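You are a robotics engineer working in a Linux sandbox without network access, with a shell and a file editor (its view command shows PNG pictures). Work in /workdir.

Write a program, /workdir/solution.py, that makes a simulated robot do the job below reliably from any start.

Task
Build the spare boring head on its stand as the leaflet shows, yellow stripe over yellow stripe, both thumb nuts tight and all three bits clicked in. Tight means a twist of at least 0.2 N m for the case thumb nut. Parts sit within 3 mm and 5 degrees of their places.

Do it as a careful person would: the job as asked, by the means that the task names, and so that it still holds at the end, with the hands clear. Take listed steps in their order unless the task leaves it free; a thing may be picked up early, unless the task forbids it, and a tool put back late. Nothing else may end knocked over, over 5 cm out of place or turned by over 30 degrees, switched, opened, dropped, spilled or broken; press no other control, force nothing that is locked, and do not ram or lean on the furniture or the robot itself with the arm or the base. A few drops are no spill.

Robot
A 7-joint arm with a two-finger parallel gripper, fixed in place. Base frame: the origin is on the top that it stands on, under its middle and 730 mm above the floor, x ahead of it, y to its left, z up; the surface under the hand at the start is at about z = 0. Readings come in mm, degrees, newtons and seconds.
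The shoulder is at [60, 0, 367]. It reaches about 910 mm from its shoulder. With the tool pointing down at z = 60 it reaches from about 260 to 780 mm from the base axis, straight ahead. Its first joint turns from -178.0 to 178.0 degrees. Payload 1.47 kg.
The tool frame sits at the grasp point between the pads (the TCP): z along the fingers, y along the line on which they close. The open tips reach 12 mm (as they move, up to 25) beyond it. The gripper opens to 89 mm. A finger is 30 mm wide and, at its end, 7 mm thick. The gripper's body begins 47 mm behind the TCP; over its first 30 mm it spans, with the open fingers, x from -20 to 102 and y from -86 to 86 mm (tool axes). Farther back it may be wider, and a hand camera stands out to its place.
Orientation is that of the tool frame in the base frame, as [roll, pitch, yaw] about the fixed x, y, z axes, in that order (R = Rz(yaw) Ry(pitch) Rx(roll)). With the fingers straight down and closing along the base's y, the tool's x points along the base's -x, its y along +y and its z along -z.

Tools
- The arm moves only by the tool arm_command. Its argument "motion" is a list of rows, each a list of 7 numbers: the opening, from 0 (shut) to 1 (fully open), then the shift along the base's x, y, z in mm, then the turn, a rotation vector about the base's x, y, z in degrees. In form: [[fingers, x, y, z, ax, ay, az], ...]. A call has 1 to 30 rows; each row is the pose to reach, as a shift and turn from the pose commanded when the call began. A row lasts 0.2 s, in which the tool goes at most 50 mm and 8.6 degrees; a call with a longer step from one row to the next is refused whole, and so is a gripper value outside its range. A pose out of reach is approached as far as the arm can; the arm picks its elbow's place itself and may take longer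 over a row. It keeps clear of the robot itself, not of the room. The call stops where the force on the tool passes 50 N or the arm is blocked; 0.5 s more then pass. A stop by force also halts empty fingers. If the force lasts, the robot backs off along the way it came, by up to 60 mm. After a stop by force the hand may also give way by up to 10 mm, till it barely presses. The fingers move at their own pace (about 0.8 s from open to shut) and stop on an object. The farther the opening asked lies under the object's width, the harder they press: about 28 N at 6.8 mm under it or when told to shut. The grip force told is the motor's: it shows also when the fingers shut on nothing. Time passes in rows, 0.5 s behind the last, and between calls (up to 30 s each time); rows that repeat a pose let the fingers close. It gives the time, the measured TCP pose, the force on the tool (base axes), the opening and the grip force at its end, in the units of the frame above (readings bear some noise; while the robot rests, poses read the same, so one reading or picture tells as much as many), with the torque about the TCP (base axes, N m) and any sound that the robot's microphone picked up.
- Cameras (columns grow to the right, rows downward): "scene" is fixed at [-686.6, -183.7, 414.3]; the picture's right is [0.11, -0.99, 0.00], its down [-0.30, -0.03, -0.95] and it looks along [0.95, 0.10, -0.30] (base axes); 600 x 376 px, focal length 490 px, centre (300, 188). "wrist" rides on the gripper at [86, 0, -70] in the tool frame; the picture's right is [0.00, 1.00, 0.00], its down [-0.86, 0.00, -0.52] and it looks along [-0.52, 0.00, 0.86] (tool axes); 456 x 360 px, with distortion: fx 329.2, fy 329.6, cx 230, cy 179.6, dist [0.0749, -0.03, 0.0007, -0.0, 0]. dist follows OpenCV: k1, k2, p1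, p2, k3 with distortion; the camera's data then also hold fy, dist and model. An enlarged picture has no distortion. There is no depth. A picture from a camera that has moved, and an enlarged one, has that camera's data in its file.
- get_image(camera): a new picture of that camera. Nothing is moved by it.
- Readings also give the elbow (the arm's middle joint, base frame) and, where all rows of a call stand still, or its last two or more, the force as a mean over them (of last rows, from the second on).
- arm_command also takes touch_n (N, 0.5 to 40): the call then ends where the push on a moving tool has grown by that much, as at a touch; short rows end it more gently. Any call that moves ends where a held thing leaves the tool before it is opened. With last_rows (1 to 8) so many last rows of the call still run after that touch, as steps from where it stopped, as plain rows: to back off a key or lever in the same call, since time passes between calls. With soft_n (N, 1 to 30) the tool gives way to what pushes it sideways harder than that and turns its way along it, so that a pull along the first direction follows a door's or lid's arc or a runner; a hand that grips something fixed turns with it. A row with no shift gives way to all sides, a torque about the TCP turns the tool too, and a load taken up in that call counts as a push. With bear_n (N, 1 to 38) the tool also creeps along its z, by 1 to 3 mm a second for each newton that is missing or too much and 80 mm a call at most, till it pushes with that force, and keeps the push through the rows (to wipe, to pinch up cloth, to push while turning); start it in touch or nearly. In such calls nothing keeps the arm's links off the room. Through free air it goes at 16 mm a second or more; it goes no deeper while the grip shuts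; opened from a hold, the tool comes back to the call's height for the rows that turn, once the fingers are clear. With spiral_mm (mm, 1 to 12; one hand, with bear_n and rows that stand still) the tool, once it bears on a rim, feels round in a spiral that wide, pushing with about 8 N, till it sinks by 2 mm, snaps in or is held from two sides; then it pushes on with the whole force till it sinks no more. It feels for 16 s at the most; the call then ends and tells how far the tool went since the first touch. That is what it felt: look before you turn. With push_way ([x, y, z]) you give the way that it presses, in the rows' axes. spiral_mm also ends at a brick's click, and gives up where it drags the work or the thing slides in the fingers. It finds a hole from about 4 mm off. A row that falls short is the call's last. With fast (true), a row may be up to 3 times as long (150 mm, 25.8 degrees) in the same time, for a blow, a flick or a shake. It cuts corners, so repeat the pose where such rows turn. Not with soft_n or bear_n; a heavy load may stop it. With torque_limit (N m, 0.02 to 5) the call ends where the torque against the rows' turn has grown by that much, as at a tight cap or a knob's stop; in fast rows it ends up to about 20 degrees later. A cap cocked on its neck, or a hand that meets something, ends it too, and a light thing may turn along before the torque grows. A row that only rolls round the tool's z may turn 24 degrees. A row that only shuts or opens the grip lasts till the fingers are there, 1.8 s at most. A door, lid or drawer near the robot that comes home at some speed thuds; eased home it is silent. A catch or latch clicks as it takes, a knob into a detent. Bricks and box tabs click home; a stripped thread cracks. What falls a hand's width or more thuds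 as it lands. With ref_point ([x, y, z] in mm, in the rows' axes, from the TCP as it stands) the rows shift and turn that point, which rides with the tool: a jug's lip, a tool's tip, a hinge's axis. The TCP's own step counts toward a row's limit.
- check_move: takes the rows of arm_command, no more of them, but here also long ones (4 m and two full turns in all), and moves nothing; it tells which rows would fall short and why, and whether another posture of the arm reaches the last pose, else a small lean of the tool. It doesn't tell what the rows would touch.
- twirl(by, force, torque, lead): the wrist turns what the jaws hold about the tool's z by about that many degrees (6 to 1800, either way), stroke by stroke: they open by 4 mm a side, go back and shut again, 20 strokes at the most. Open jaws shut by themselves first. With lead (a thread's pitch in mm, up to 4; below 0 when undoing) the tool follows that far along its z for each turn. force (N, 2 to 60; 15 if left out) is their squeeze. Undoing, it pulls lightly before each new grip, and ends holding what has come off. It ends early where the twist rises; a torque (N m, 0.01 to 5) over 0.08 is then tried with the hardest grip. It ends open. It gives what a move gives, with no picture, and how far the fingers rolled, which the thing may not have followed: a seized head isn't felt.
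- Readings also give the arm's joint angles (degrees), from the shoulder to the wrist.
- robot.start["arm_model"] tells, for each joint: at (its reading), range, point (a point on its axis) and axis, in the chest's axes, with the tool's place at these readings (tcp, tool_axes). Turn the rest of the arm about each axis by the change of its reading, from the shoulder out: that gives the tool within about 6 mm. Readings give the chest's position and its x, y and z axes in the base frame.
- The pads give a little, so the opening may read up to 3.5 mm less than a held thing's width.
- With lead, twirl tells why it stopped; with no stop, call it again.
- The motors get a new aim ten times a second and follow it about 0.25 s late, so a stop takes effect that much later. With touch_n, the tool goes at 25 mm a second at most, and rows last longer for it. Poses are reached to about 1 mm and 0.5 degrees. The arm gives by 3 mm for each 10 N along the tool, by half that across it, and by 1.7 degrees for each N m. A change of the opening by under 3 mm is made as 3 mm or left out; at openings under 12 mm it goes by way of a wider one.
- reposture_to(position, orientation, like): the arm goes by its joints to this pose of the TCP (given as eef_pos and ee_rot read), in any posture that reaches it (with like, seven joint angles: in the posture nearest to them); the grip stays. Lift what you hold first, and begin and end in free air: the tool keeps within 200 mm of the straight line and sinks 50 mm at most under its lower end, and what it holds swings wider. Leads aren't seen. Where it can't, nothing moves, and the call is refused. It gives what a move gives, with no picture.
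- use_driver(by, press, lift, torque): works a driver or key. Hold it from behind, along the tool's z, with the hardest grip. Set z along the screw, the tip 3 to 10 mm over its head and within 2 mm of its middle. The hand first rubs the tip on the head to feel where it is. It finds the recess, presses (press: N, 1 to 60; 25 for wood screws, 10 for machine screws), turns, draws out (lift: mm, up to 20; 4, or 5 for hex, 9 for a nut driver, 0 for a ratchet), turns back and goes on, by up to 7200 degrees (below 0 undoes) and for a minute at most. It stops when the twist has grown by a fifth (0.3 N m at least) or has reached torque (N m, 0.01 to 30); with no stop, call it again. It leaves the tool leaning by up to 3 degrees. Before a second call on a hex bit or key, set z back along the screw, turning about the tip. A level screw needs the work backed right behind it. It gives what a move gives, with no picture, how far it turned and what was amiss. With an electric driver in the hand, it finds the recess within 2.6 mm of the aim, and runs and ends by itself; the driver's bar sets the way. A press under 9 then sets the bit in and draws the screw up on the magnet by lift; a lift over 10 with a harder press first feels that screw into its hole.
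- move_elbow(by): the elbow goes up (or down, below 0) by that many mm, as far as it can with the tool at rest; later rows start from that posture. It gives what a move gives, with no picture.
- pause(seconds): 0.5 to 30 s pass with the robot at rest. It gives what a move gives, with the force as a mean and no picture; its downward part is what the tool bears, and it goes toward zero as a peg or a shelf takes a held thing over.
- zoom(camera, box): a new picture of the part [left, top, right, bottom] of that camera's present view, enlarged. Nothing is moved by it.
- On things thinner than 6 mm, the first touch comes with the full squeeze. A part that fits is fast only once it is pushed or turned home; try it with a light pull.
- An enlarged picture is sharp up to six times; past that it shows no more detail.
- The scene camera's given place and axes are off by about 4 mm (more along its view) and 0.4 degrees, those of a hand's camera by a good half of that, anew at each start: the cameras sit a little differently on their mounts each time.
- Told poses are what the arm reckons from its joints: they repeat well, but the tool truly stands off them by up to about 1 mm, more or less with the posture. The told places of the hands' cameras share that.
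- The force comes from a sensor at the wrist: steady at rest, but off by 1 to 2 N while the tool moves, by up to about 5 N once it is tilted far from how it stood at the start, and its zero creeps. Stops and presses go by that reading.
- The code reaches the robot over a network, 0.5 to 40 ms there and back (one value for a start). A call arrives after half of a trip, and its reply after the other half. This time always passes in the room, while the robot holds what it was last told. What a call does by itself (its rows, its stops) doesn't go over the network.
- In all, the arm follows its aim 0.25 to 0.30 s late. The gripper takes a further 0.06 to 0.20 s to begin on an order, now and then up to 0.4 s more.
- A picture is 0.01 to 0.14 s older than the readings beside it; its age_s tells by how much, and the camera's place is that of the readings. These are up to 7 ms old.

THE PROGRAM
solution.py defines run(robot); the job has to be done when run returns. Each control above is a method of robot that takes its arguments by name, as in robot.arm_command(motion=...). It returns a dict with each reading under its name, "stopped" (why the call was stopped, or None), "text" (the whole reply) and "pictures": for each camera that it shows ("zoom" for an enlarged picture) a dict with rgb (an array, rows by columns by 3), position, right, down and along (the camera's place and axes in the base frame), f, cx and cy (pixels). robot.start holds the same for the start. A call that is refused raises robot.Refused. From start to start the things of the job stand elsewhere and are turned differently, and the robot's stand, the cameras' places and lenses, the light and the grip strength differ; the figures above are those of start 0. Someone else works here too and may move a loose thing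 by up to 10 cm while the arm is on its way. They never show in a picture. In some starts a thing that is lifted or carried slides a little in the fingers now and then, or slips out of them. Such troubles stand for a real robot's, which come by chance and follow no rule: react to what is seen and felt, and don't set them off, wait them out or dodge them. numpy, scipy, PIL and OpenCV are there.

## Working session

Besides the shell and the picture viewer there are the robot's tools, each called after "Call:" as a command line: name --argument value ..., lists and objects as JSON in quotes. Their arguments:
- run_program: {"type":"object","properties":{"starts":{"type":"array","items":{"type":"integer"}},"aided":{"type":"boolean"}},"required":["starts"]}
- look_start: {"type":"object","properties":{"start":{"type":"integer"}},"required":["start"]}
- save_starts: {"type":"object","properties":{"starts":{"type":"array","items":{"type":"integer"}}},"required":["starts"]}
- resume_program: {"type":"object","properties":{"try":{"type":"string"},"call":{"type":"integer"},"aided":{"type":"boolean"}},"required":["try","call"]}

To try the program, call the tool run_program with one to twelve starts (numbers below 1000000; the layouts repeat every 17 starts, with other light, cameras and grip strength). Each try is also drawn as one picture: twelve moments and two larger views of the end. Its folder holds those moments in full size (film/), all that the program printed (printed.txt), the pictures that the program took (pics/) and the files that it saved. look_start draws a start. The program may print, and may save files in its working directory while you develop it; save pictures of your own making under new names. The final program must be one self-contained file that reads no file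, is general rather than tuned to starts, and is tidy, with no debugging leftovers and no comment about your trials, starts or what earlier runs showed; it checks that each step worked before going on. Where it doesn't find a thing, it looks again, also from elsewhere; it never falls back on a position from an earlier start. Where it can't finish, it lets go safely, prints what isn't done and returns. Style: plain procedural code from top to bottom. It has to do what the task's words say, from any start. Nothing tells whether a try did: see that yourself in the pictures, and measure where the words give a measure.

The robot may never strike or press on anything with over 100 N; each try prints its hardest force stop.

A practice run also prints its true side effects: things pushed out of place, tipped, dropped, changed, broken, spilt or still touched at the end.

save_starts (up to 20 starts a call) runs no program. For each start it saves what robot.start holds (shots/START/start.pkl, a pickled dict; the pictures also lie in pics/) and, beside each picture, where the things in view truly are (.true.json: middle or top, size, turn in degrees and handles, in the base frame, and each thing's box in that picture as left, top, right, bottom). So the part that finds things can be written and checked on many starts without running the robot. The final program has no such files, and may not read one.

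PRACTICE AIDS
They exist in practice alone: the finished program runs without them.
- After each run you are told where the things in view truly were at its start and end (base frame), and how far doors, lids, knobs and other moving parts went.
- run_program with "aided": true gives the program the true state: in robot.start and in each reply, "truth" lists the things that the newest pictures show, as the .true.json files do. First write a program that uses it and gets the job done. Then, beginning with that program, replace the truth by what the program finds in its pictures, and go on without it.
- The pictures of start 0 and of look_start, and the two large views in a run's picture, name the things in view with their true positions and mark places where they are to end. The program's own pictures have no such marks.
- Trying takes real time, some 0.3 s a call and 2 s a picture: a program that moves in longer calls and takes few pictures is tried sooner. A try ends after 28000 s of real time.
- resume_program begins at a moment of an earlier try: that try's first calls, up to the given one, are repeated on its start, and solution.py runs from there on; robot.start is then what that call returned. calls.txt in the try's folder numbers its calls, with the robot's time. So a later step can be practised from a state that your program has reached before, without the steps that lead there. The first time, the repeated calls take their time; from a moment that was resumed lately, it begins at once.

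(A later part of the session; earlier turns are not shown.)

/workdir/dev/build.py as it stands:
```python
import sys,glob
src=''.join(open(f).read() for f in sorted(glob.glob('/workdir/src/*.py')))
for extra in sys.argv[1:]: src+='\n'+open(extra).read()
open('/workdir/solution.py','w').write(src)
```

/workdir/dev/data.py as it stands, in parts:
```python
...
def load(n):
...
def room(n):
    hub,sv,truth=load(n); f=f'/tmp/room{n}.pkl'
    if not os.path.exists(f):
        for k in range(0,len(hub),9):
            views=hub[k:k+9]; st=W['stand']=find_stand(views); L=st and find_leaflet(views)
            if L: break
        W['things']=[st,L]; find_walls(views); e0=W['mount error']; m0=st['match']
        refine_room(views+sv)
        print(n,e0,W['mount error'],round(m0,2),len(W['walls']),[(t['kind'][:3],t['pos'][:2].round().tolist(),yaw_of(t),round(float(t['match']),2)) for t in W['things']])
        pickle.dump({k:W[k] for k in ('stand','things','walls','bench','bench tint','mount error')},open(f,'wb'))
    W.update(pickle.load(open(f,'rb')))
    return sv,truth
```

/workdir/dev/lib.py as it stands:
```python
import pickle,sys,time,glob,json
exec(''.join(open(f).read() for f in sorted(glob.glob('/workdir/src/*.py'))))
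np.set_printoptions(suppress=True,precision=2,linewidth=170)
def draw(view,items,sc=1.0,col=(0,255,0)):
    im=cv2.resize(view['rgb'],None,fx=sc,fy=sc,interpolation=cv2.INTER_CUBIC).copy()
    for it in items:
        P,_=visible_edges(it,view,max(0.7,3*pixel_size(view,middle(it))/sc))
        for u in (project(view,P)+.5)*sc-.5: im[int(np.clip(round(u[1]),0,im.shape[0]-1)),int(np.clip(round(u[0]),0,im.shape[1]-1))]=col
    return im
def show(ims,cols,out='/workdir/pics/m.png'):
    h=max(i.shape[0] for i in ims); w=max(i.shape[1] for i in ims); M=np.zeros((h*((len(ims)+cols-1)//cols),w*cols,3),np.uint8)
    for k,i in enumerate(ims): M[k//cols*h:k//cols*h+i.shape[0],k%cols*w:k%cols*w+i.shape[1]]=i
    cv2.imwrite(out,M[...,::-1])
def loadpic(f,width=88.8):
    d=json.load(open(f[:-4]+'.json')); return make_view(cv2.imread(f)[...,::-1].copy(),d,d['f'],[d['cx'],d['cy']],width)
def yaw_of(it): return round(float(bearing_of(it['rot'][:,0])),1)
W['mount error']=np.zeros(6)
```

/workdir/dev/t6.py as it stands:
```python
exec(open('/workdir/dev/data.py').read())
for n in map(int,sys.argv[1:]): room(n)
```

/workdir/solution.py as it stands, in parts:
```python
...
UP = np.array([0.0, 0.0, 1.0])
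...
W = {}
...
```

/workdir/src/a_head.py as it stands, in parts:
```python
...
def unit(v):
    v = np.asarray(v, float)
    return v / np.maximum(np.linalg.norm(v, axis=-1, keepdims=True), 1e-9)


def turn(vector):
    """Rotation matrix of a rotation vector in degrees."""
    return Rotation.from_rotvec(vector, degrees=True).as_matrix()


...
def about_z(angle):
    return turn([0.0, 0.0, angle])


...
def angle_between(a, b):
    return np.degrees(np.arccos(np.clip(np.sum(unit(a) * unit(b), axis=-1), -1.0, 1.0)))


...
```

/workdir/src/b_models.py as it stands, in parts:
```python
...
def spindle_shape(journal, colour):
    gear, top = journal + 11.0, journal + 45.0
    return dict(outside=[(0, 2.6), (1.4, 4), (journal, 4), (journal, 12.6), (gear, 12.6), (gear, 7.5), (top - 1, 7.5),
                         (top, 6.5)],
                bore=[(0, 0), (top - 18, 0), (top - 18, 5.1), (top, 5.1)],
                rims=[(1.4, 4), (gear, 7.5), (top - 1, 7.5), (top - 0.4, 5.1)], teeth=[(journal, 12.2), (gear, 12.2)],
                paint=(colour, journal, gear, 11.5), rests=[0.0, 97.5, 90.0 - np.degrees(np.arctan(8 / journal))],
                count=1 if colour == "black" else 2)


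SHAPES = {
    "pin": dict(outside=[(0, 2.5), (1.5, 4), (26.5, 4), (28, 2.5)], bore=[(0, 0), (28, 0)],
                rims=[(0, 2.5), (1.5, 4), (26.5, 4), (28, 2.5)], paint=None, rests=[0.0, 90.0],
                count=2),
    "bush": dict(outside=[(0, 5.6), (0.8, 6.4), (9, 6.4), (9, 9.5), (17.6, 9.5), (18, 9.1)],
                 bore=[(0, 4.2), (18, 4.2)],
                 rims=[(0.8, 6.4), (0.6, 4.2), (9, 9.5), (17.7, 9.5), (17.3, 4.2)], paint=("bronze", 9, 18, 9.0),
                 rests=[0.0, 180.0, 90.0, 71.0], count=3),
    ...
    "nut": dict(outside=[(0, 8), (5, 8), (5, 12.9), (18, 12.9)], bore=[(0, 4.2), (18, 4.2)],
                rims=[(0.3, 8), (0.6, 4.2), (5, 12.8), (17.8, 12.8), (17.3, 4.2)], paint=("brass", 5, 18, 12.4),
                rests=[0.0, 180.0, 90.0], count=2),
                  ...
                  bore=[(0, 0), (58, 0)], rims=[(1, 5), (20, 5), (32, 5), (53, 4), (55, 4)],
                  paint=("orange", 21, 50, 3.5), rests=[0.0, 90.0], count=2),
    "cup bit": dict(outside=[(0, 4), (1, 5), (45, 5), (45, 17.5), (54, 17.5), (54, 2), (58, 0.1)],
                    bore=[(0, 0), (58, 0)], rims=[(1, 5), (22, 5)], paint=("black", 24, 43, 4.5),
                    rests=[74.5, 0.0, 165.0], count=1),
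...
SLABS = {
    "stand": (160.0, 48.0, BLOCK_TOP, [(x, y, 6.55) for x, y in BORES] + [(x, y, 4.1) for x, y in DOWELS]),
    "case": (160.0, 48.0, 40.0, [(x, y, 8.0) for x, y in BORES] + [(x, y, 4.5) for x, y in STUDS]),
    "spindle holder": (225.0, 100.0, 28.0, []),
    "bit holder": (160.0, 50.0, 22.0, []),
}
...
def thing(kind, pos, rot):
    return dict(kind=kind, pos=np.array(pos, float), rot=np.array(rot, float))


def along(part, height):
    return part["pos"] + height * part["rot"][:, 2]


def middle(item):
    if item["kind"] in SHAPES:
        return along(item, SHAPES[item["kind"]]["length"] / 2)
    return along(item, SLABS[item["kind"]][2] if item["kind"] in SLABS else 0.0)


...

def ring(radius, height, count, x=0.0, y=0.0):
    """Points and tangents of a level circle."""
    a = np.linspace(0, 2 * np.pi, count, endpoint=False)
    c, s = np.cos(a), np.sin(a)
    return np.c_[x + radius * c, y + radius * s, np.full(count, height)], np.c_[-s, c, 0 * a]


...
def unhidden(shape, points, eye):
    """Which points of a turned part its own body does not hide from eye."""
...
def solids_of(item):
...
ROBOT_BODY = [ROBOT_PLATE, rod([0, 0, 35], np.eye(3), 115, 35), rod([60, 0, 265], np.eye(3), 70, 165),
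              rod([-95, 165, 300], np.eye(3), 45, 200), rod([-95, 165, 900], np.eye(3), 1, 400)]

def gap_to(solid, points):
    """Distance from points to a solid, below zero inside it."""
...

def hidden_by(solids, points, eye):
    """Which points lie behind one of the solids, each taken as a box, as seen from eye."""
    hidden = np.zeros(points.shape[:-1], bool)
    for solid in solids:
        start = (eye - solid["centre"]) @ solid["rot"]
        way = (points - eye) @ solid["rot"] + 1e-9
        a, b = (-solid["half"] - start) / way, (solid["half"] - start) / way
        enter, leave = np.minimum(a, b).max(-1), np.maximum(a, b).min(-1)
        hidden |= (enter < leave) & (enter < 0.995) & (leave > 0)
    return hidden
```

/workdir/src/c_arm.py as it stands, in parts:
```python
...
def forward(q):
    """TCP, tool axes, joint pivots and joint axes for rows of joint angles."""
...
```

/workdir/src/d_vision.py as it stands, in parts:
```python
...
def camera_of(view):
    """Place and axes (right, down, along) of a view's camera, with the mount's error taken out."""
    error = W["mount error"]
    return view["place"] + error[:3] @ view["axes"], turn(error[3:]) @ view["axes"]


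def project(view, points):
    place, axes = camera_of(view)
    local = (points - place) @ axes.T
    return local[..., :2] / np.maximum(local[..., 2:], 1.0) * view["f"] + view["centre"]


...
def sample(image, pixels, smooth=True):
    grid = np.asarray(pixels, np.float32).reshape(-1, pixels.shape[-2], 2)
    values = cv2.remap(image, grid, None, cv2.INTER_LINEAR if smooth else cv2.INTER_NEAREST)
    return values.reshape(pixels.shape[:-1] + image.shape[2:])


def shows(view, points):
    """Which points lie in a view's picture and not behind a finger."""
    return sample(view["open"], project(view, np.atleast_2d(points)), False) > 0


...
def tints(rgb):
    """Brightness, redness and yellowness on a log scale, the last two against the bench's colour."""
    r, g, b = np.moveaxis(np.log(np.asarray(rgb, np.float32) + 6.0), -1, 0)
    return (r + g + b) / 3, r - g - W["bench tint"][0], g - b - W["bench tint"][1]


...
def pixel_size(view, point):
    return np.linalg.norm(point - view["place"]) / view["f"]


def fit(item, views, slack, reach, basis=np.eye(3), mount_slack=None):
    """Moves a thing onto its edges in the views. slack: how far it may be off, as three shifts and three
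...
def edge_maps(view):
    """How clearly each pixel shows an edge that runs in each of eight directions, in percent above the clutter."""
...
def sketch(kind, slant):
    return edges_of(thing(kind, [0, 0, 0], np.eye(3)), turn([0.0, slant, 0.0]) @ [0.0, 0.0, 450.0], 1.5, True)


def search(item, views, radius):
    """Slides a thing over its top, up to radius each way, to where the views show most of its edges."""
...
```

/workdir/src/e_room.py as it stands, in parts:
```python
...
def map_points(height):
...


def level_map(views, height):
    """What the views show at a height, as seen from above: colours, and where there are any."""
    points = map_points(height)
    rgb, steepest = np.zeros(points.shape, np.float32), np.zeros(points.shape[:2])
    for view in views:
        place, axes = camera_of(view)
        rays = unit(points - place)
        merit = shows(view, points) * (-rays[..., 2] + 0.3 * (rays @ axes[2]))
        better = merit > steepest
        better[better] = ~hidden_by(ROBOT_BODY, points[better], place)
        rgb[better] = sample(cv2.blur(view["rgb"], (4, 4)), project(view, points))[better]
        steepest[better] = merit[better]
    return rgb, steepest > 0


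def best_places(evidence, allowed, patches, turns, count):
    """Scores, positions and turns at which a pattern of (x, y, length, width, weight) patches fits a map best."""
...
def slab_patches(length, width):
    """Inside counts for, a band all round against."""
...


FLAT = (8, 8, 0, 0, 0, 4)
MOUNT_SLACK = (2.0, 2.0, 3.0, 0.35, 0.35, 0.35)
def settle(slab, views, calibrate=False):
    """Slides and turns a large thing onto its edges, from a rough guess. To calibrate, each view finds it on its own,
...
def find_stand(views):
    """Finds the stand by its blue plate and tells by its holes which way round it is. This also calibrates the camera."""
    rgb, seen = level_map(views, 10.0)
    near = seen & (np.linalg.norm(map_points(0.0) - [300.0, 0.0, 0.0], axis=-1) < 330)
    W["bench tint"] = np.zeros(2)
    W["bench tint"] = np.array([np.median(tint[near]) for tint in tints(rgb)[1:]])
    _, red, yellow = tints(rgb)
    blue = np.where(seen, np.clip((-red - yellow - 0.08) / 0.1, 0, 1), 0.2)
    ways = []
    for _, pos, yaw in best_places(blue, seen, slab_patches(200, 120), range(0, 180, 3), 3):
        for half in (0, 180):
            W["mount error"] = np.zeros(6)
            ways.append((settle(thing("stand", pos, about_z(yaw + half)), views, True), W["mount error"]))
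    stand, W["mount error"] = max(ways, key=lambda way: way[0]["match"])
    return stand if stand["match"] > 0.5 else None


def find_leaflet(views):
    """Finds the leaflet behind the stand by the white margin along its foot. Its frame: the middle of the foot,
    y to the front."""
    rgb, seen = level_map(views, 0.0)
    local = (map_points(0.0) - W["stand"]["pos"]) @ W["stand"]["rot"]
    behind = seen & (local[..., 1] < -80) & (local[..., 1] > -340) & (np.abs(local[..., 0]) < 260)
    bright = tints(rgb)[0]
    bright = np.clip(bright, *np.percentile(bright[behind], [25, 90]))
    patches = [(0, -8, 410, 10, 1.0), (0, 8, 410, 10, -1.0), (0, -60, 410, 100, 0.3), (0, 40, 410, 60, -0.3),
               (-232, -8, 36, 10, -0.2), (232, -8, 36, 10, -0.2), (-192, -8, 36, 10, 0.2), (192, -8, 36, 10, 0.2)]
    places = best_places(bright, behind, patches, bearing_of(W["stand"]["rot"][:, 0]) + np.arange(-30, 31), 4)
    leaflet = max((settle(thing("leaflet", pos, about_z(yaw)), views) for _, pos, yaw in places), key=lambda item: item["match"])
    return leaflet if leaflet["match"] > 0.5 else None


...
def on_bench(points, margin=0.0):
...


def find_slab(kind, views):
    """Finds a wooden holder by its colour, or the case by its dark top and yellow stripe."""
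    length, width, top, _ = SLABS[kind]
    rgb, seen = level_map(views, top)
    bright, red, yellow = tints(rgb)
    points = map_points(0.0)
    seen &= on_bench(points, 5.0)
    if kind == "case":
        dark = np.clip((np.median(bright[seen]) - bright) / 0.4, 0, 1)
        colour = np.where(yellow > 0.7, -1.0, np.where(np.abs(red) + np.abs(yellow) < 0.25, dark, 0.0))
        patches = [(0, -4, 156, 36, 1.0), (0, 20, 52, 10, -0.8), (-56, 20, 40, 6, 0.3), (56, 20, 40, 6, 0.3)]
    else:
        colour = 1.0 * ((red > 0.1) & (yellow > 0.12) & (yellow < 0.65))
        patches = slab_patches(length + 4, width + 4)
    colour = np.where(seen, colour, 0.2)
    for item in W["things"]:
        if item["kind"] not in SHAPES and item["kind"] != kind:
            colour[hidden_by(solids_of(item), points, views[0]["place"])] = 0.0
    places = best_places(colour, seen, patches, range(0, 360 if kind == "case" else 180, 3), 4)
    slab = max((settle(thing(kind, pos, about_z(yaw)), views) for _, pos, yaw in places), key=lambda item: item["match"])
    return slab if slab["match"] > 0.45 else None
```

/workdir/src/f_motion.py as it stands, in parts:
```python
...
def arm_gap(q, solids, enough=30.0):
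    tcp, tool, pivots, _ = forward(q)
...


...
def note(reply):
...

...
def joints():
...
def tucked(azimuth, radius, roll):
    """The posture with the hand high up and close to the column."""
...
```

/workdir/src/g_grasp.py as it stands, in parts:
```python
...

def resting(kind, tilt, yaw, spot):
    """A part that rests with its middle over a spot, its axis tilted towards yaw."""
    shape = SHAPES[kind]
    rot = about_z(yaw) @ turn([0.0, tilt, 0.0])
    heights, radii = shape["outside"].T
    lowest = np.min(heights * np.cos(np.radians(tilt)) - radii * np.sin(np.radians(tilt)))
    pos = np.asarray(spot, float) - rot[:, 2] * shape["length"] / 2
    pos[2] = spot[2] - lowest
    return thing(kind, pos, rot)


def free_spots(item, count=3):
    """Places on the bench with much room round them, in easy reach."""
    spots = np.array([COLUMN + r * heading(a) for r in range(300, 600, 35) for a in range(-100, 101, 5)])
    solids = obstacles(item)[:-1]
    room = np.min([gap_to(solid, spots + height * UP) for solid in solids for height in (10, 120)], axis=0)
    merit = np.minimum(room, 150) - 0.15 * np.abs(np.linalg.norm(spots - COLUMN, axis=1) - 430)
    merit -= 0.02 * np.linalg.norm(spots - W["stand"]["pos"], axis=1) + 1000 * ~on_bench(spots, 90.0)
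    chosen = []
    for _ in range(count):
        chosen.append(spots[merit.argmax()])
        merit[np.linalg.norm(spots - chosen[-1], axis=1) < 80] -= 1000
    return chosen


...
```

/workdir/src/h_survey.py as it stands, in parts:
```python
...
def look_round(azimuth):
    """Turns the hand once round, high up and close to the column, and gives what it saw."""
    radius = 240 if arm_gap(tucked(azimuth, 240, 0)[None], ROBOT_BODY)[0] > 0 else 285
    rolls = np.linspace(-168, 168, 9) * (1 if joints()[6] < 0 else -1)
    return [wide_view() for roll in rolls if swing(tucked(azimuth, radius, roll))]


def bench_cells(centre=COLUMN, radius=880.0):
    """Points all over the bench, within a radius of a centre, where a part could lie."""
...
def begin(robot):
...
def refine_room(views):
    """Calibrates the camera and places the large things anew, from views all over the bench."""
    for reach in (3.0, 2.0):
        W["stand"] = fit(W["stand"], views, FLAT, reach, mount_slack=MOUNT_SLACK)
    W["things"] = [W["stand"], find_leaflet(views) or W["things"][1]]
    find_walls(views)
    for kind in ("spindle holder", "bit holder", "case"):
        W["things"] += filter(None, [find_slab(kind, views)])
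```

View /workdir/pics/m.png

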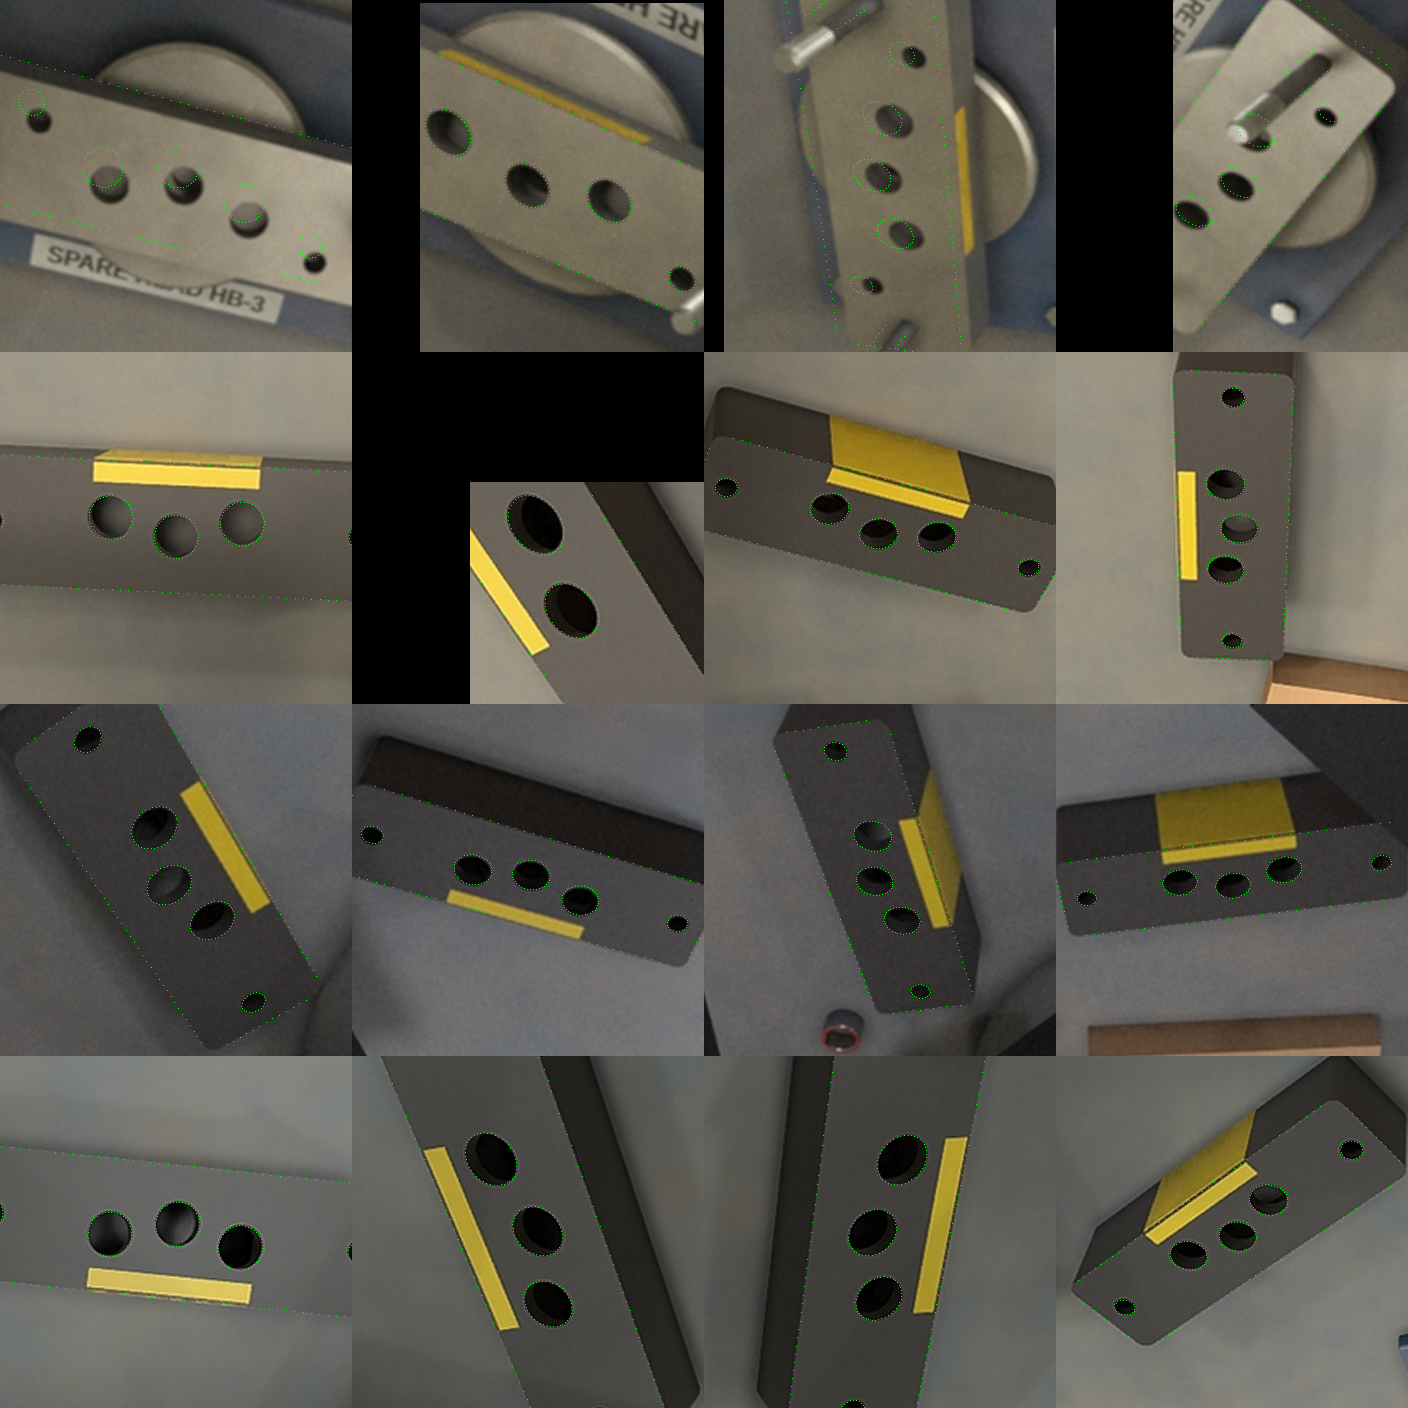

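```bash
cd /workdir && python3 - <<'E'
p='src/e_room.py'; s=open(p).read()
s=s.replace('''def level_map(views, height):
    """What the views show at a height, as seen from above: colours, and where there are any."""
    points = map_points(height)''','''def level_map(views, height, things=()):
    """What the views show at a height, past these things, as seen from above: colours, and where there are any."""
    points, solids = map_points(height), ROBOT_BODY + [solid for item in things for solid in solids_of(item)[:3]]''')
s=s.replace("~hidden_by(ROBOT_BODY, points[better], place)","~hidden_by(solids, points[better], place)")
s=s.replace('''    rgb, seen = level_map(views, 0.0)
    colours = np.stack(tints(rgb), -1) * [0.15, 1.0, 1.0]
    eye = np.mean([view["place"] for view in views], axis=0)
    seen &= ~hidden_by([solid for item in W["things"] for solid in solids_of(item)], map_points(0.0), eye)
''','''    rgb, seen = level_map(views, 0.0, W["things"])
    colours = np.stack(tints(rgb), -1) * [0.15, 1.0, 1.0]
''')
a=s.index("    rgb, seen = level_map(views, top)"); b=s.index('    places = best_places(colour')
s=s[:a]+'''    rgb, seen = level_map(views, top, [item for item in W["things"] if item["kind"] not in [kind, *SHAPES]])
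    bright, red, yellow = tints(rgb)
    seen &= on_bench(map_points(0.0), 5.0)
    if kind == "case":
        colour = seen * (yellow > 0.6) * (red < 0.3) * 1.0
        patches = [(0, 20, 52, 6, 1.0), (0, 4, 150, 20, -1.0), (-56, 20, 40, 6, -0.5), (56, 20, 40, 6, -0.5)]
    else:
        colour = np.where(seen, (red > 0.1) & (yellow > 0.12) & (yellow < 0.65), 0.2)
        patches = slab_patches(length + 4, width + 4)
'''+s[b:]
s=s.replace("bright, red, yellow = tints(rgb)\n    seen &= on","_, red, yellow = tints(rgb)\n    seen &= on")
s=s.replace('range(0, 360 if kind == "case" else 180, 3), 4)','range(0, 360 if kind == "case" else 180, 3), 6)')
s=s.replace("or the case by its dark top and yellow stripe","or the case by its yellow stripe")
open(p,'w').write(s)
p='src/h_survey.py'; s=open(p).read()
s=s.replace('''    for reach in (3.0, 2.0):
        W["stand"] = fit(W["stand"], views, FLAT, reach, mount_slack=MOUNT_SLACK)
''','''    W["stand"] = settle(W["stand"], views, True)
''')
open(p,'w').write(s)
E
sed -i 's/print(n,e0,W/print(n,len(hub),len(sv),W/' dev/data.py
rm -f /tmp/room*.pkl; (time python3 dev/t6.py 0 1 2 3 4 5 6 7 8 > /tmp/a.txt &  python3 dev/t6.py 9 10 11 12 13 14 15 16 > /tmp/b.txt; wait); cat /tmp/a.txt /tmp/b.txt | sed "s/array//g;s/np.float64//g;s/[()',]//g;s/{}//;s/\.0\b//g"; grep -n -i -m3 refus runs/027_start103/calls.txt; head -c 1500 runs/027_start103/calls.txt
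```

```text
0 9 16 [ 1.04  0.97 -0.55  0.11  0.02 -0.16] 0.76 2 [sta [254 -111] 45.2 0.69 lea [337 -283] 46.8 0.61 spi [295 157] 77.5 0.78 bit [89 -300] 21.7 0.82 cas [-50 -226] -125.1 0.62]
1 1 15 [-0.06 -0.85 -4.55 -0.11 -0.08 -0.19] 0.75 2 [sta [400 -58] 0 0.66 lea [438 -256] -1.8 0.57 spi [655 -13] 0 0.62 bit [234 -182] 163 0.75 cas [193 121] -2.3 0.51]
2 9 14 [-2.09 -0.03 -0.01  0.08 -0.27 -0.23] 0.64 2 [sta [398 142] 0.1 0.64 lea [390 -58] 7 0.56 spi [653 188] 0.1 0.72 bit [169 126] -2.5 0.57 cas [189 307] -29.8 0.53]
3 9 16 [ 2.03 -1.29  2.75 -0.23  0.07  0.02] 0.9 2 [sta [242 -325] -45 0.88 lea [18 -384] -41.8 0.6 spi [454 -473] 135.1 0.88 bit [46 -200] 135.6 0.84 cas [207 -52] -35.1 0.8]
4 9 15 [ 1.16 -2.13  0.96 -0.08  0.2   0.03] 0.76 2 [sta [218 -147] 45 0.77 lea [385 -242] 45 0.69 spi [367 65] 45 0.89 bit [25 -317] 32.8 0.93 cas [-147 -267] 132.2 0.81]
5 18 16 [-0.73 -0.26 -2.02 -0.34 -0.19 -0.16] 0.74 2 [sta [147 -218] 45 0.77 lea [299 -331] 47.3 0.66 spi [293 -11] 44.2 0.92 bit [20 -389] 48.5 0.91 cas [-129 -296] 45 0.81]
6 8 13 [-0.13 -1.65  4.39 -0.14  0.12 -0.13] 0.82 2 [sta [383 -113] -45.2 0.8 lea [295 -299] -48.2 0.63 spi [614 -135] 117.1 0.71 bit [196 12] 134.7 0.8 cas [403 131] -84.3 0.68]
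7 9 15 [ 2.5  -0.5   3.99 -0.24  0.3  -0.14] 0.87 2 [sta [257 -1] 89.9 0.85 lea [465 -37] 96.6 0.75 spi [213 254] 89.9 0.91 bit [285 -215] 94.6 0.86 cas [77 -228] 83.8 0.76]
8 9 16 [ 0.93 -0.21  0.88 -0.06  0.12 -0.27] 0.85 2 [sta [466 100] 45 0.77 lea [565 -86] 45.8 0.64 spi [614 312] 44.9 0.89 bit [332 -51] 48.9 0.78 cas [219 136] 13 0.75]
9 27 16 [-1.22  1.69 -0.17 -0.25 -0.03  0.12] 0.75 2 [sta [254 -112] 45.2 0.73 lea [341 -260] 48.1 0.55 spi [384 83] 45.2 0.84 bit [107 -329] 48.8 0.84 cas [-26 -221] 54.6 0.7]
10 9 16 [ 1.03 -0.88  5.68 -0.07  0.2   0.08] 0.77 2 [sta [400 -257] -0 0.7 lea [343 -475] 3.7 0.63 spi [655 -212] -0 0.87 bit [162 -317] 160.8 0.81 cas [254 -58] 25.9 0.68]
11 27 16 [ 0.64 -1.56 -3.77 -0.1  -0.28 -0.27] 0.88 2 [sta [400 -258] -0 0.84 lea [362 -464] 5.4 0.63 spi [682 -144] 9.5 0.91 bit [149 -333] 10 0.92 cas [259 -84] 23.8 0.85]
12 9 15 [ 2.3  -2.27  1.7   0.08  0.31  0.12] 0.85 2 [sta [258 398] 90.1 0.69 lea [471 328] 95.1 0.59 spi [109 553] 83.6 0.7 bit [288 185] 86 0.72 cas [61 263] 86.9 0.63]
13 9 15 [ 0.44 -1.82  1.86 -0.33 -0.16 -0.01] 0.85 2 [sta [258 300] 90.1 0.79 lea [466 289] 87.9 0.52 spi [222 551] 90.2 0.91 bit [291 77] 91.8 0.85 cas [393 -76] 156.2 0.78]
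14 9 15 [ 0.52  2.49 -1.6  -0.19 -0.19 -0.18] 0.59 2 [sta [183 -182] 45 0.58 lea [349 -300] 46 0.67 spi [332 30] 45.1 0.7 bit [74 -375] 39.8 0.77 cas [-93 -215] 10.4 0.54]
15 27 16 [ 0.53 -0.26  1.74 -0.25 -0.13 -0.36] 0.76 2 [sta [147 -218] 45 0.78 lea [339 -301] 45.4 0.65 spi [295 -6] 45.1 0.87 bit [-23 -430] 30.3 0.82 cas [-54 -285] 52.7 0.76]
16 9 16 [0.5  3.91 3.02 0.1  0.08 0.21] 0.8 2 [sta [259 302] 90.1 0.69 lea [428 228] 98 0.52 spi [213 557] 90 0.74 bit [299 93] 88.2 0.74 cas [195 -58] -80.7 0.51]
1 1.3 s reposture_to
2 2.4 s reposture_to
3 3.6 s reposture_to
4 5.6 s reposture_to
5 11.7 s reposture_to
6 11.7 s zoom
7 11.7 s zoom
8 11.8 s zoom
9 11.8 s zoom
10 12.1 s zoom
11 16.9 s arm_command
12 19.2 s reposture_to
13 24.4 s reposture_to
14 24.4 s zoom
15 24.4 s zoom
16 24.5 s zoom
17 24.5 s zoom
18 24.8 s zoom
19 26.2 s reposture_to
20 26.2 s zoom
21 26.3 s zoom
22 26.3 s zoom
23 26.3 s zoom
24 26.6 s zoom
25 28.0 s reposture_to
26 29.1 s reposture_to
27 32.9 s reposture_to
28 33.0 s zoom
29 33.0 s zoom
30 33.0 s zoom
31 33.1 s zoom
32 33.3 s zoom
33 35.8 s reposture_to
34 35.9 s zoom
35 35.9 s zoom
36 35.9 s zoom
37 35.9 s zoom
38 36.2 s zoom
39 40.2 s reposture_to
40 40.2 s zoom
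41 40.2 s zoom
42 40.2 s zoom
43 40.3 s zoom
44 40.5 s zoom
45 44.1 s reposture_to
46 44.1 s zoom
47 44.1 s zoom
48 44.2 s zoom
49 44.2 s zoom
50 44.5 s zoom
51 47.7 s reposture_to
52 47.7 s zoom
53 47.7 s zoom
54 47.7 s zoom
55 47.8 s zoom
56 48.0 s zoom
57 53.2 s reposture_to
58 53.2 s zoom
59 53.2 s zoom
60 53.2 s zoom
61 53.3 s zoom
62 53.5 s zoom
63 59.7 s reposture_to
64 59.8 s zoom
65 59.8 s zoom
66 59.8 s zoom
67 59.9 s zoom
68 60.1 s zoom
69 62.1 s reposture_to
70 62.1 s zoom
71 62.1 s zoom
72 62.2 s zoom
73 62.2 s zoom
74 62.5 s zoom
75 65.6 s reposture_to
76 65.7 s zoom
77 65.7 s zoom
78 65.7 s zoom
79 65.8 s zoom
80 66.0 s zoom
81 68.0 s reposture_to
82 68.0 s zoom
83 68.0 s zoom
84 68.0 s zoom
85 68.1 s zoom
86 68.3 s zoom
87 73.9 s reposture_to
88 73.9 s zoom
89 73.9 s zoom
90 
real	1m59.814s
user	1m51.518s
sys	0m0.728s
```

```bash
cd /workdir && cat > dev/x3.py <<'E'
def run(robot):
    np.set_printoptions(suppress=True,precision=1,linewidth=170)
    begin(robot)
    for az,r,roll in ((-28,285,-168),(-28,285,-126),(-28,285,0),(-28,300,0),(-28,320,0),(-28,340,0),(-20,300,0),(-40,300,0),(-10,260,0),(0,240,0)):
        q=tucked(az,r,roll); p,rot=[x[0] for x in forward(q)[:2]]
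        try:
            note(robot.reposture_to(position=p.tolist(), like=q.tolist(),orientation=Rotation.from_matrix(rot).as_euler("xyz", degrees=True).tolist()))
            print(az,r,roll,joints().round(),W['now']['elbow'],arm_gap(joints()[None],ROBOT_BODY))
        except robot.Refused as e: print(az,r,roll,'REF',str(e)[:300],arm_gap(q[None],ROBOT_BODY))
E
python3 dev/build.py dev/x3.py
```

```text
(no output)
```

Call:
resume_program --try "027_start103" --call 1

```text
start 103: the program ran to its end; ended at 20 s after 10 calls; force stops 0; side effects: none; picture: runs/029_start103/film.png
truly, at the start (base frame, mm): bronze bush middle [788.0, -87.0, 9.0], turned -139.0 degrees; side spindle middle [721.0, -144.0, 30.0], turned -113.0 degrees; needle bearing middle [483.0, -184.0, 6.0], turned 66.0 degrees; bronze bush middle [639.0, -105.0, 9.0], turned 41.0 degrees; drive spindle middle [662.0, -207.0, 34.0], turned -164.0 degrees; bronze bush middle [614.0, -204.0, 9.0], turned 52.0 degrees; side spindle middle [833.0, 55.0, 30.0], turned 172.0 degrees; dowel pin middle [577.0, 65.0, 14.0], turned -4.0 degrees; gear case middle [194.0, 121.0, 20.0], turned 178.0 degrees; case thumb nut middle [432.0, -171.0, 9.0], turned -135.0 degrees; case thumb nut middle [545.0, -213.0, 9.0], turned -27.0 degrees; hinge cup bit middle [207.0, 11.0, 12.0], turned 89.0 degrees; leaflet middle [435.0, -353.0, 133.0], turned 178.0 degrees; spindle holder middle [655.0, -13.0, 14.0], turned -180.0 degrees; bit holder middle [234.0, -182.0, 11.0], turned 163.0 degrees
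truly, at the end (base frame, mm): side spindle middle [721.0, -144.0, 30.0], turned -113.0 degrees; drive spindle middle [662.0, -207.0, 34.0], turned -164.0 degrees; side spindle middle [833.0, 55.0, 30.0], turned 172.0 degrees; needle bearing middle [55.0, -201.0, 6.0], turned 127.0 degrees; gear case middle [194.0, 121.0, 20.0], turned 178.0 degrees; case thumb nut middle [432.0, -171.0, 9.0], turned -135.0 degrees; dowel drill middle [286.0, -197.0, 34.0], turned 73.0 degrees; hinge cup bit middle [207.0, 11.0, 12.0], turned 89.0 degrees; dowel drill middle [234.0, -182.0, 34.0], turned 73.0 degrees
-28 285 -168 [ -26.  -37.   -2.  130.   -1.   88. -167.] [-63.0, 58.1, 631.8] [25.4]
-28 285 -126 [ -29.  -38.    1.  130.    0.   88. -127.] [-59.1, 67.0, 632.0] [18.3]
-28 285 0 [-28. -37.   0. 130.   0.  88.   0.] [-58.9, 64.0, 632.0] [20.7]
-28 300 0 [-28. -34.   0. 128.  -0.  87.   0.] [-47.0, 57.9, 639.0] [30.]
-28 320 0 [-28. -30.   0. 125.  -0.  86.   0.] [-31.1, 49.0, 646.0] [30.]
-28 340 0 [-28. -26.   0. 122.  -0.  85.   0.] [-14.2, 39.0, 653.0] [30.]
-20 300 0 [-20. -34.  -0. 128.  -0.  87.   0.] [-55.0, 41.1, 639.0] [30.]
-40 300 0 [-39. -34.  -1. 128.  -0.  87.   1.] [-36.0, 75.1, 639.0] [21.5]
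-10 260 0 [-10. -42.   0. 132.  -0.  90.   0.] [-96.1, 27.2, 618.9] [30.]
0 240 0 [ -0. -46.   0. 134.   0.  92.  -0.] [-115.0, 1.0, 608.0] [30.]
```

```bash
cd /workdir && sed -i 's/rod(\[-95, 165, 900\], np.eye(3), 1, 400)/rod([-95, 165, 900], np.eye(3), 22, 400)/' src/b_models.py && sed -i 's/ROBOT_BODY)\[0\] > 0 else 285/ROBOT_BODY)[0] > 10 else 290/' src/h_survey.py && cat > src/i_parts.py <<'E'


# ---------------------------------------------------------------- finding the parts

def painted_pixels(item, view):
    """The colours that a view shows where a part's coloured stretch should be."""
    shape = SHAPES[item["kind"]]
    _, low, high, radius = shape["paint"]
    eye = camera_of(view)[0]
    local_eye = (eye - item["pos"]) @ item["rot"]
    spots = np.vstack([ring(radius, height, 24)[0] for height in np.linspace(low + 1, high - 1, 4)])
    skin = spots * [1, 1, 0] * np.interp(spots[:, 2:], *shape["outside"].T) / radius + spots * UP
    spots = np.vstack([skin[np.sum(unit(skin * [1, 1, 0]) * unit(local_eye - skin), axis=1) > 0.25] * 1.0][:high > low]
                      + [ring(radius - 1.5 * (high > low), height, 24)[0] for height in (low, high)])
    spots = item["pos"] + spots[unhidden(shape, spots, local_eye)] @ item["rot"].T
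    if len(spots):
        spots = spots[shows(view, spots) & ~hidden_by(item.get("behind", []), spots, eye)]
    return sample(view["rgb"], project(view, spots)) if len(spots) else np.zeros((0, 3))


def best_views(views, spot, solids, count=4):
    good = [view for view in views if shows(view, spot)[0] and not hidden_by(solids, spot, view["place"])]
    return sorted(good, key=lambda view: pixel_size(view, spot))[:count]


def large_solids():
    return ROBOT_BODY + [solid for item in W["things"] if item["kind"] not in SHAPES for solid in solids_of(item)[:3]]
E
cat >> dev/data.py <<'E'
def true_item(t):
    k=t['kind']; L=SHAPES[k]['length']; best=[]
    if 'tilt' not in t: t['tilt']=0
    for yaw in (range(0,360,10) if 3<t['tilt']<177 else [0]):
        rot=about_z(yaw)@turn([0,t['tilt'],0]); best.append(thing(k,np.array(t['centre'])-rot[:,2]*L/2,rot))
    return best
E
cat > dev/t8.py <<'E'
exec(open('/workdir/dev/data.py').read())
out=[]
for n in map(int,sys.argv[2:]):
    sv,truth=room(n); S=large_solids()
    for t in truth:
        if t['kind'] not in SHAPES: continue
        vs=best_views(sv,np.array(t['centre'],float)+[0,0,5],S)
        near=[s for s in S if gap_to(s,np.array(t['centre']))<150]
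        it=max((search(dict(i,behind=near),vs,6) for i in true_item(t)),key=lambda i:i['match']); m=it['match']
        up=not 3<t['tilt']<177
        it=fit(it,vs,(3,3,0.5,0,0,0) if up else (3,3,1,3,3,6),1.5)
        col=None
        if SHAPES[t['kind']]['paint']:
            px=np.vstack([painted_pixels(it,v) for v in vs]+[np.zeros((0,3))]); b,r,y=tints(px)
            ref=np.median([np.median(tints(v['rgb'][::8,::8])[0]) for v in vs])
            col=np.c_[b-ref,r,y]
        out.append(dict(n=n,kind=t['kind'],tilt=t['tilt'],nv=len(vs),m=m,match=it['match'],err=middle(it)-t['centre'],col=col,item=it))
pickle.dump(out,open(sys.argv[1],'wb'))
E
(python3 dev/t8.py /tmp/a.pkl 0 1 2 3 4 5 6 7 8 &  python3 dev/t8.py /tmp/b.pkl 9 10 11 12 13 14 15 16; wait); cat > /tmp/v.py <<'E'
exec(open('/workdir/dev/lib.py').read())
O=pickle.load(open('/tmp/a.pkl','rb'))+pickle.load(open('/tmp/b.pkl','rb'))
for k in SHAPES:
    o=[x for x in O if x['kind']==k]
    P=lambda v:np.percentile(v,[0,10,50,100],axis=0)
    print(k,len(o),'nv',P([x['nv'] for x in o]),'search',P([x['m'] for x in o]),'match',P([x['match'] for x in o]),'err',P([np.linalg.norm(x['err'][:2]) for x in o]))
    if o[0]['col'] is not None:
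        M=np.array([np.median(x['col'],axis=0) for x in o if len(x['col'])]); print('    b',P(M[:,0]),'r',P(M[:,1]),'y',P(M[:,2]))
for x in O:
    if x['match']<0.42 or x['nv']<2 or 3<x['tilt'] and x['kind']!='cup bit': print(x['n'],x['kind'],x['tilt'],x['nv'],round(x['m'],2),round(x['match'],2),x['err'],end=' | ')
E
python3 /tmp/v.py
```

```text
pin 34 nv [0. 4. 4. 4.] search [0.   0.38 0.47 0.57] match [0.   0.51 0.64 0.79] err [0.11 0.32 0.93 8.49]
bush 51 nv [3. 4. 4. 4.] search [0.28 0.52 0.61 0.66] match [0.58 0.64 0.77 0.87] err [0.08 0.18 0.8  2.37]
    b [-0.93 -0.66 -0.49 -0.27] r [0.18 0.36 0.38 0.43] y [0.16 0.6  0.64 0.73]
drive spindle 17 nv [3.  3.6 4.  4. ] search [0.39 0.42 0.45 0.54] match [0.6  0.63 0.73 0.8 ] err [0.32 0.41 0.79 2.31]
    b [-1.4  -1.34 -1.28 -1.06] r [-0.03 -0.03 -0.01  0.01] y [-0.04 -0.03 -0.01  0.02]
side spindle 34 nv [3. 4. 4. 4.] search [0.32 0.34 0.38 0.47] match [0.55 0.64 0.72 0.81] err [0.15 0.34 0.81 1.72]
    b [-0.32 -0.19 -0.02  0.12] r [0.   0.01 0.01 0.06] y [0.05 0.06 0.07 0.1 ]
bearing 51 nv [3. 4. 4. 4.] search [0.43 0.45 0.49 0.57] match [0.43 0.5  0.63 0.78] err [0.07 0.15 0.91 3.58]
    b [-0.41 -0.32 -0.19  0.03] r [0.06 0.27 0.41 0.67] y [-0.05 -0.03 -0.01  0.04]
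nut 34 nv [3. 4. 4. 4.] search [0.59 0.6  0.63 0.69] match [0.63 0.68 0.76 0.89] err [0.02 0.4  0.87 2.13]
    b [-0.79 -0.56 -0.48 -0.04] r [0.22 0.22 0.24 0.25] y [0.76 0.82 0.9  1.03]
drill 32 nv [3.  3.1 4.  4. ] search [0.33 0.39 0.44 0.53] match [0.54 0.59 0.66 0.78] err [0.16 0.27 0.78 1.74]
    b [-0.65 -0.6  -0.51 -0.31] r [0.49 0.62 0.66 0.7 ] y [0.32 0.47 0.56 0.63]
cup bit 17 nv [3. 3. 4. 4.] search [0.33 0.34 0.36 0.42] match [0.47 0.49 0.56 0.8 ] err [1.   1.09 1.45 6.82]
    b [-1.1  -1.02 -0.91 -0.7 ] r [-0.02 -0.02 -0.01  0.01] y [-0.07 -0.07 -0.04  0.03]
0 side spindle 97 4 0.35 0.68 [0.38 0.62 0.71] | 0 pin 90 4 0.31 0.46 [ 1.68 -0.13  0.83] | 3 bush 180 4 0.54 0.76 [-0.04 -0.64  0.06] | 5 bush 90 4 0.28 0.58 [ 0.19 -0.84  0.28] | 6 bush 180 4 0.54 0.62 [-0.44 -1.34  0.09] | 9 side spindle 24 4 0.37 0.74 [ 0.92 -0.14  0.03] | 9 bush 90 4 0.39 0.66 [-0.14  0.55 -0.65] | 11 bush 180 4 0.52 0.79 [ 0.69 -0.81 -0.16] | 12 pin 64 4 0.4 0.7 [ 1.07 -1.73  1.06] | 12 bush 90 4 0.48 0.69 [ 0.06 -0.8  -0.01] | 12 pin 90 4 0.32 0.57 [1.19 0.24 0.6 ] | 13 bush 71 4 0.51 0.8 [ 0.14 -0.12 -0.32] | 16 pin 0 0 0.0 0.0 [-6. -6.  0.] | 
```

```bash
cd /workdir && python3 - <<'E'
p='src/b_models.py'; s=open(p).read()
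a=s.index('def hidden_by('); 
s=s[:a]+'''def hidden_by(solids, points, eye):
    """Which points lie in or behind one of the solids, as seen from eye."""
    hidden = np.zeros(points.shape[:-1], bool)
    for solid in solids:
        start = (eye - solid["centre"]) @ solid["rot"]
        way = (points - eye) @ solid["rot"] + 1e-9
        a, b = (-solid["half"] - start) / way, (solid["half"] - start) / way
        enter, leave = np.minimum(a, b).max(-1), np.maximum(a, b).min(-1)
        hit = (enter < leave) & (enter < 0.995) & (leave > 0)
        if solid["round"]:
            nearest = np.clip(-(way[..., :2] @ start[:2]) / np.sum(way[..., :2] ** 2, axis=-1), enter, np.minimum(leave, 0.995))
            hit &= np.linalg.norm(start[:2] + nearest[..., None] * way[..., :2], axis=-1) < solid["half"][0]
        hidden |= hit
    return hidden
'''
open(p,'w').write(s)
# resting moves next to the models
p='src/g_grasp.py'; g=open(p).read()
a=g.index('def resting('); b=g.index('def free_spots(')
rest=g[a:b]; open(p,'w').write(g[:a]+g[b:])
p='src/b_models.py'; s=open(p).read()
s=s.replace('def ring(radius',rest+'def ring(radius'); open(p,'w').write(s)
E
cat > src/i_parts.py <<'E'


# ---------------------------------------------------------------- finding the parts

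COLOURS = {"bronze": lambda bright, red, yellow: (red > 0.29) & (red < 0.52) & (yellow > 0.4),
           "brass": lambda bright, red, yellow: (red > 0.08) & (red < 0.3) & (yellow > 0.55),
           "orange": lambda bright, red, yellow: (red > 0.46) & (yellow > 0.2),
           "red": lambda bright, red, yellow: (red > 0.17) & (yellow < 0.2),
           "black": lambda bright, red, yellow: (bright < -0.65) & (np.abs(red) < 0.2),
           "cream": lambda bright, red, yellow: (bright > -0.55) & (np.abs(red) < 0.15) & (yellow < 0.25),
           "steel": lambda bright, red, yellow: (np.abs(red) < 0.12) & (np.abs(yellow) < 0.2)}


def colour_match(item, views):
    """How well the views show a part's colour where it should be, from 0 to 1."""
    shape = SHAPES[item["kind"]]
    colour, low, high, radius = shape["paint"]
    spots = np.vstack([ring(radius, height, 24)[0] for height in (low, high)]
                      + [ring(np.interp(height, *shape["outside"].T), height, 24)[0]
                         for height in np.linspace(low + 1, high - 1, 4) if high > low])
    right = []
    for view in views:
        eye = camera_of(view)[0]
        points = item["pos"] + spots[unhidden(shape, spots, (eye - item["pos"]) @ item["rot"])] @ item["rot"].T
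        if len(points):
            pixels = project(view, points)
            bright, red, yellow = tints(sample(view["rgb"], pixels))
            around = project(view, middle(item) + np.vstack([ring(r, 0.0, 20)[0] for r in (20, 26, 32)]))
            bright -= np.median(tints(sample(view["rgb"], np.clip(around, 0, np.array(view["open"].shape[::-1]) - 1)))[0])
            right += list(COLOURS[colour](bright, red, yellow)[shows(view, points) & ~hidden_by(item.get("behind", []), points, eye)])
    return min(np.mean(right) / 0.4, 1.0) if len(right) > 8 else 0.75


def large_solids():
    return ROBOT_BODY + [solid for item in W["things"] if item["kind"] not in SHAPES for solid in solids_of(item)[:3]]


def busy_spots(views, cells):
    """The cells round which the views show edges, each with its best views and the solids that may hide it."""
    solids, sizes, edges = large_solids(), [], []
    for view in views:
        seen = shows(view, cells) & ~hidden_by(solids, cells + 6 * UP, view["place"])
        sizes.append(np.where(seen, np.linalg.norm(cells - view["place"], axis=1) / view["f"], np.inf))
        edges.append(sample(cv2.blur((edge_maps(view).max(axis=0) > 45).astype(np.float32), (45, 45)), project(view, cells)))
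    spots = []
    for cell, size, edge in zip(cells, np.transpose(sizes), np.transpose(edges)):
        best = [k for k in np.argsort(size)[:4] if np.isfinite(size[k])]
        if len(best) > 1 and np.median(edge[best]) > 0.035:
            spots.append((cell, [views[k] for k in best], [solid for solid in solids if gap_to(solid, cell) < 130]))
    return spots


def tops_under(spot, margin):
    """The heights of the tops on which a part within margin of a spot could rest, with what they belong to."""
    tops = [(0.0, "bench")]
    for item in W["things"]:
        for solid in solids_of(item)[:3] if item["kind"] in SLABS else []:
            gap = gap_to(dict(solid, half=solid["half"] * [1, 1, 100]), spot)
            if gap < margin:
                tops = (tops if gap > -margin else []) + [(solid["centre"][2] + solid["half"][2], item["kind"])]
    return tops


def guesses(kind, spot, tilts):
    """All the ways in which a part could rest at a spot with these tilts."""
    for top, owner in tops_under(spot, 12.0):
        heights = [top] + [SHAPES[kind]["sunk"][1]] * (owner == SHAPES[kind].get("sunk", [None])[0])
        for tilt in tilts:
            upright = tilt % 180 == 0
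            for yaw in [0] if upright else range(0, 180 if kind == "pin" and tilt == 90 else 360, 15):
                for height in heights if tilt == 0 else heights[:1]:
                    yield dict(resting(kind, tilt, yaw, np.r_[spot[:2], height]), sunk=height < top)


def refit(item, views, reach=2.0):
    """Fits a resting part: an upright one can only slide, any other can also turn and tip."""
    if abs(item["rot"][2, 2]) > 0.999:
        return fit(item, views, (4, 4, 0.3, 0, 0, 0), reach)
    return fit(item, views, (4, 4, 1.5, 4, 4, 10), reach)


def overlap(item, other):
    """How deep the axis of a part lies in another thing."""
    spine = np.array([along(item, share * SHAPES[item["kind"]]["length"]) for share in np.linspace(0.1, 0.9, 9)])
    return -min(gap_to(solid, spine).min() for solid in solids_of(other))


def find_parts(views, cells):
    """Adds to the known things those missing parts that the views show in the cells: upright ones first, then
    lying ones, then leaning ones."""
    spots = busy_spots(views, cells)
    for stage in range(3):
        candidates = []
        for kind, shape in SHAPES.items():
            tilts = [[tilt for tilt in shape["rests"] if (tilt % 180 == 0) == (stage == 0)], [22.0, 45.0, 66.0]][stage == 2]
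            rough = [(search(dict(guess, behind=solids), good, 12.0), good) for spot, good, solids in spots
                     for guess in guesses(kind, spot, tilts)] if missing(kind) else []
            rough = sorted(rough, key=lambda pair: -pair[0]["match"])[:150]
            rough = sorted(((item["match"] * colour_match(item, good), item, good) for item, good in rough
                            if item["match"] > 0.22), key=lambda triple: -triple[0])
            for score, item, good in rough:
                near = [np.linalg.norm(middle(item) - middle(other)) < 12 for _, other in candidates if other["kind"] == kind]
                if score > 0.2 and sum(near) < 3 and len(near) < 9 + 4 * missing(kind):
                    item = refit(item, good)
                    item["match"] *= colour_match(item, good)
                    candidates.append(((item["match"] - 0.3) * len(sketch(kind, 30)[0]) ** 0.5, item))
        for _, item in sorted(candidates, key=lambda pair: -pair[0]):
            others = [other for other in W["things"] if other["kind"] in SHAPES or not item["sunk"]]
            if item["match"] > 0.44 and missing(item["kind"]) and all(overlap(item, other) < -2.0 for other in others):
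                W["things"].append(item)
                spots = [spot for spot in spots if np.linalg.norm((spot[0] - middle(item))[:2]) > 10]


def missing(kind):
    return SHAPES[kind]["count"] - sum(item["kind"] == kind for item in W["things"])
E
python3 - <<'E'
p='/workdir/src/b_models.py'; s=open(p).read()
s=s.replace('paint=None, rests=[0.0, 90.0],','paint=("steel", 2, 26, 2.0), rests=[0.0, 90.0],')
s=s.replace('paint=(colour, journal, gear, 11.5)','paint=(colour, journal, gear, 10.0), sunk=("spindle holder", 28.0 - journal)')
s=s.replace('("bronze", 9, 18, 9.0)','("bronze", 9, 18, 7.5)').replace('("brass", 5, 18, 12.4)','("brass", 5, 18, 10.5)')
s=s.replace('paint=("orange", 21, 50, 3.5), rests=[0.0, 90.0]','paint=("orange", 21, 50, 3.5), sunk=("bit holder", 5.0), rests=[0.0, 90.0]')
s=s.replace('paint=("black", 24, 43, 4.5),','paint=("black", 24, 43, 4.5), sunk=("bit holder", 5.0),')
open(p,'w').write(s)
E
cat > dev/t9.py <<'E'
exec(open('/workdir/dev/data.py').read())
for n in map(int,sys.argv[1:]):
    sv,truth=room(n); t0=time.time(); c=bench_cells(); ns=len(busy_spots(sv,c)); find_parts(sv,c)
    P=[p for p in W['things'] if p['kind'] in SHAPES]; T=[t for t in truth if t['kind'] in SHAPES]; bad=[]
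    for p in P:
        tilt=angle_between(p['rot'][:,2],UP)
        t=[t for t in T if t['kind']==p['kind'] and np.linalg.norm(middle(p)-t['centre'])<3.5 and abs(tilt-t['tilt'])<6]
        if t: T.remove(t[0])
        else: bad.append(('FALSE',p['kind'],middle(p).round().tolist(),round(tilt),round(float(p['match']),2)))
    print(n,ns,round(time.time()-t0),'s min',round(min(p['match'] for p in P),2),bad,[('MISS',t['kind'],t['centre'],t['tilt']) for t in T],flush=True)
    pickle.dump(W['things'],open(f'/tmp/things{n}.pkl','wb'))
E
(python3 dev/t9.py 0 1 2 3 > /tmp/a.txt &  python3 dev/t9.py 9 10 12 16 > /tmp/b.txt; wait); cat /tmp/a.txt /tmp/b.txt | sed "s/[()',]//g;s/\.0\b//g"
```

```text
Traceback (most recent call last):
  File "/workdir/dev/t9.py", line 3, in <module>
    sv,truth=room(n); t0=time.time(); c=bench_cells(); ns=len(busy_spots(sv,c)); find_parts(sv,c)
                                                                                 ~~~~~~~~~~^^^^^^
  File "<string>", line 1284, in find_parts
  File "<string>", line 1254, in guesses
KeyError: 'sunk'
Traceback (most recent call last):
  File "/workdir/dev/t9.py", line 3, in <module>
    sv,truth=room(n); t0=time.time(); c=bench_cells(); ns=len(busy_spots(sv,c)); find_parts(sv,c)
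                                                                                 ~~~~~~~~~~^^^^^^
  File "<string>", line 1284, in find_parts
  File "<string>", line 1254, in guesses
KeyError: 'sunk'
```

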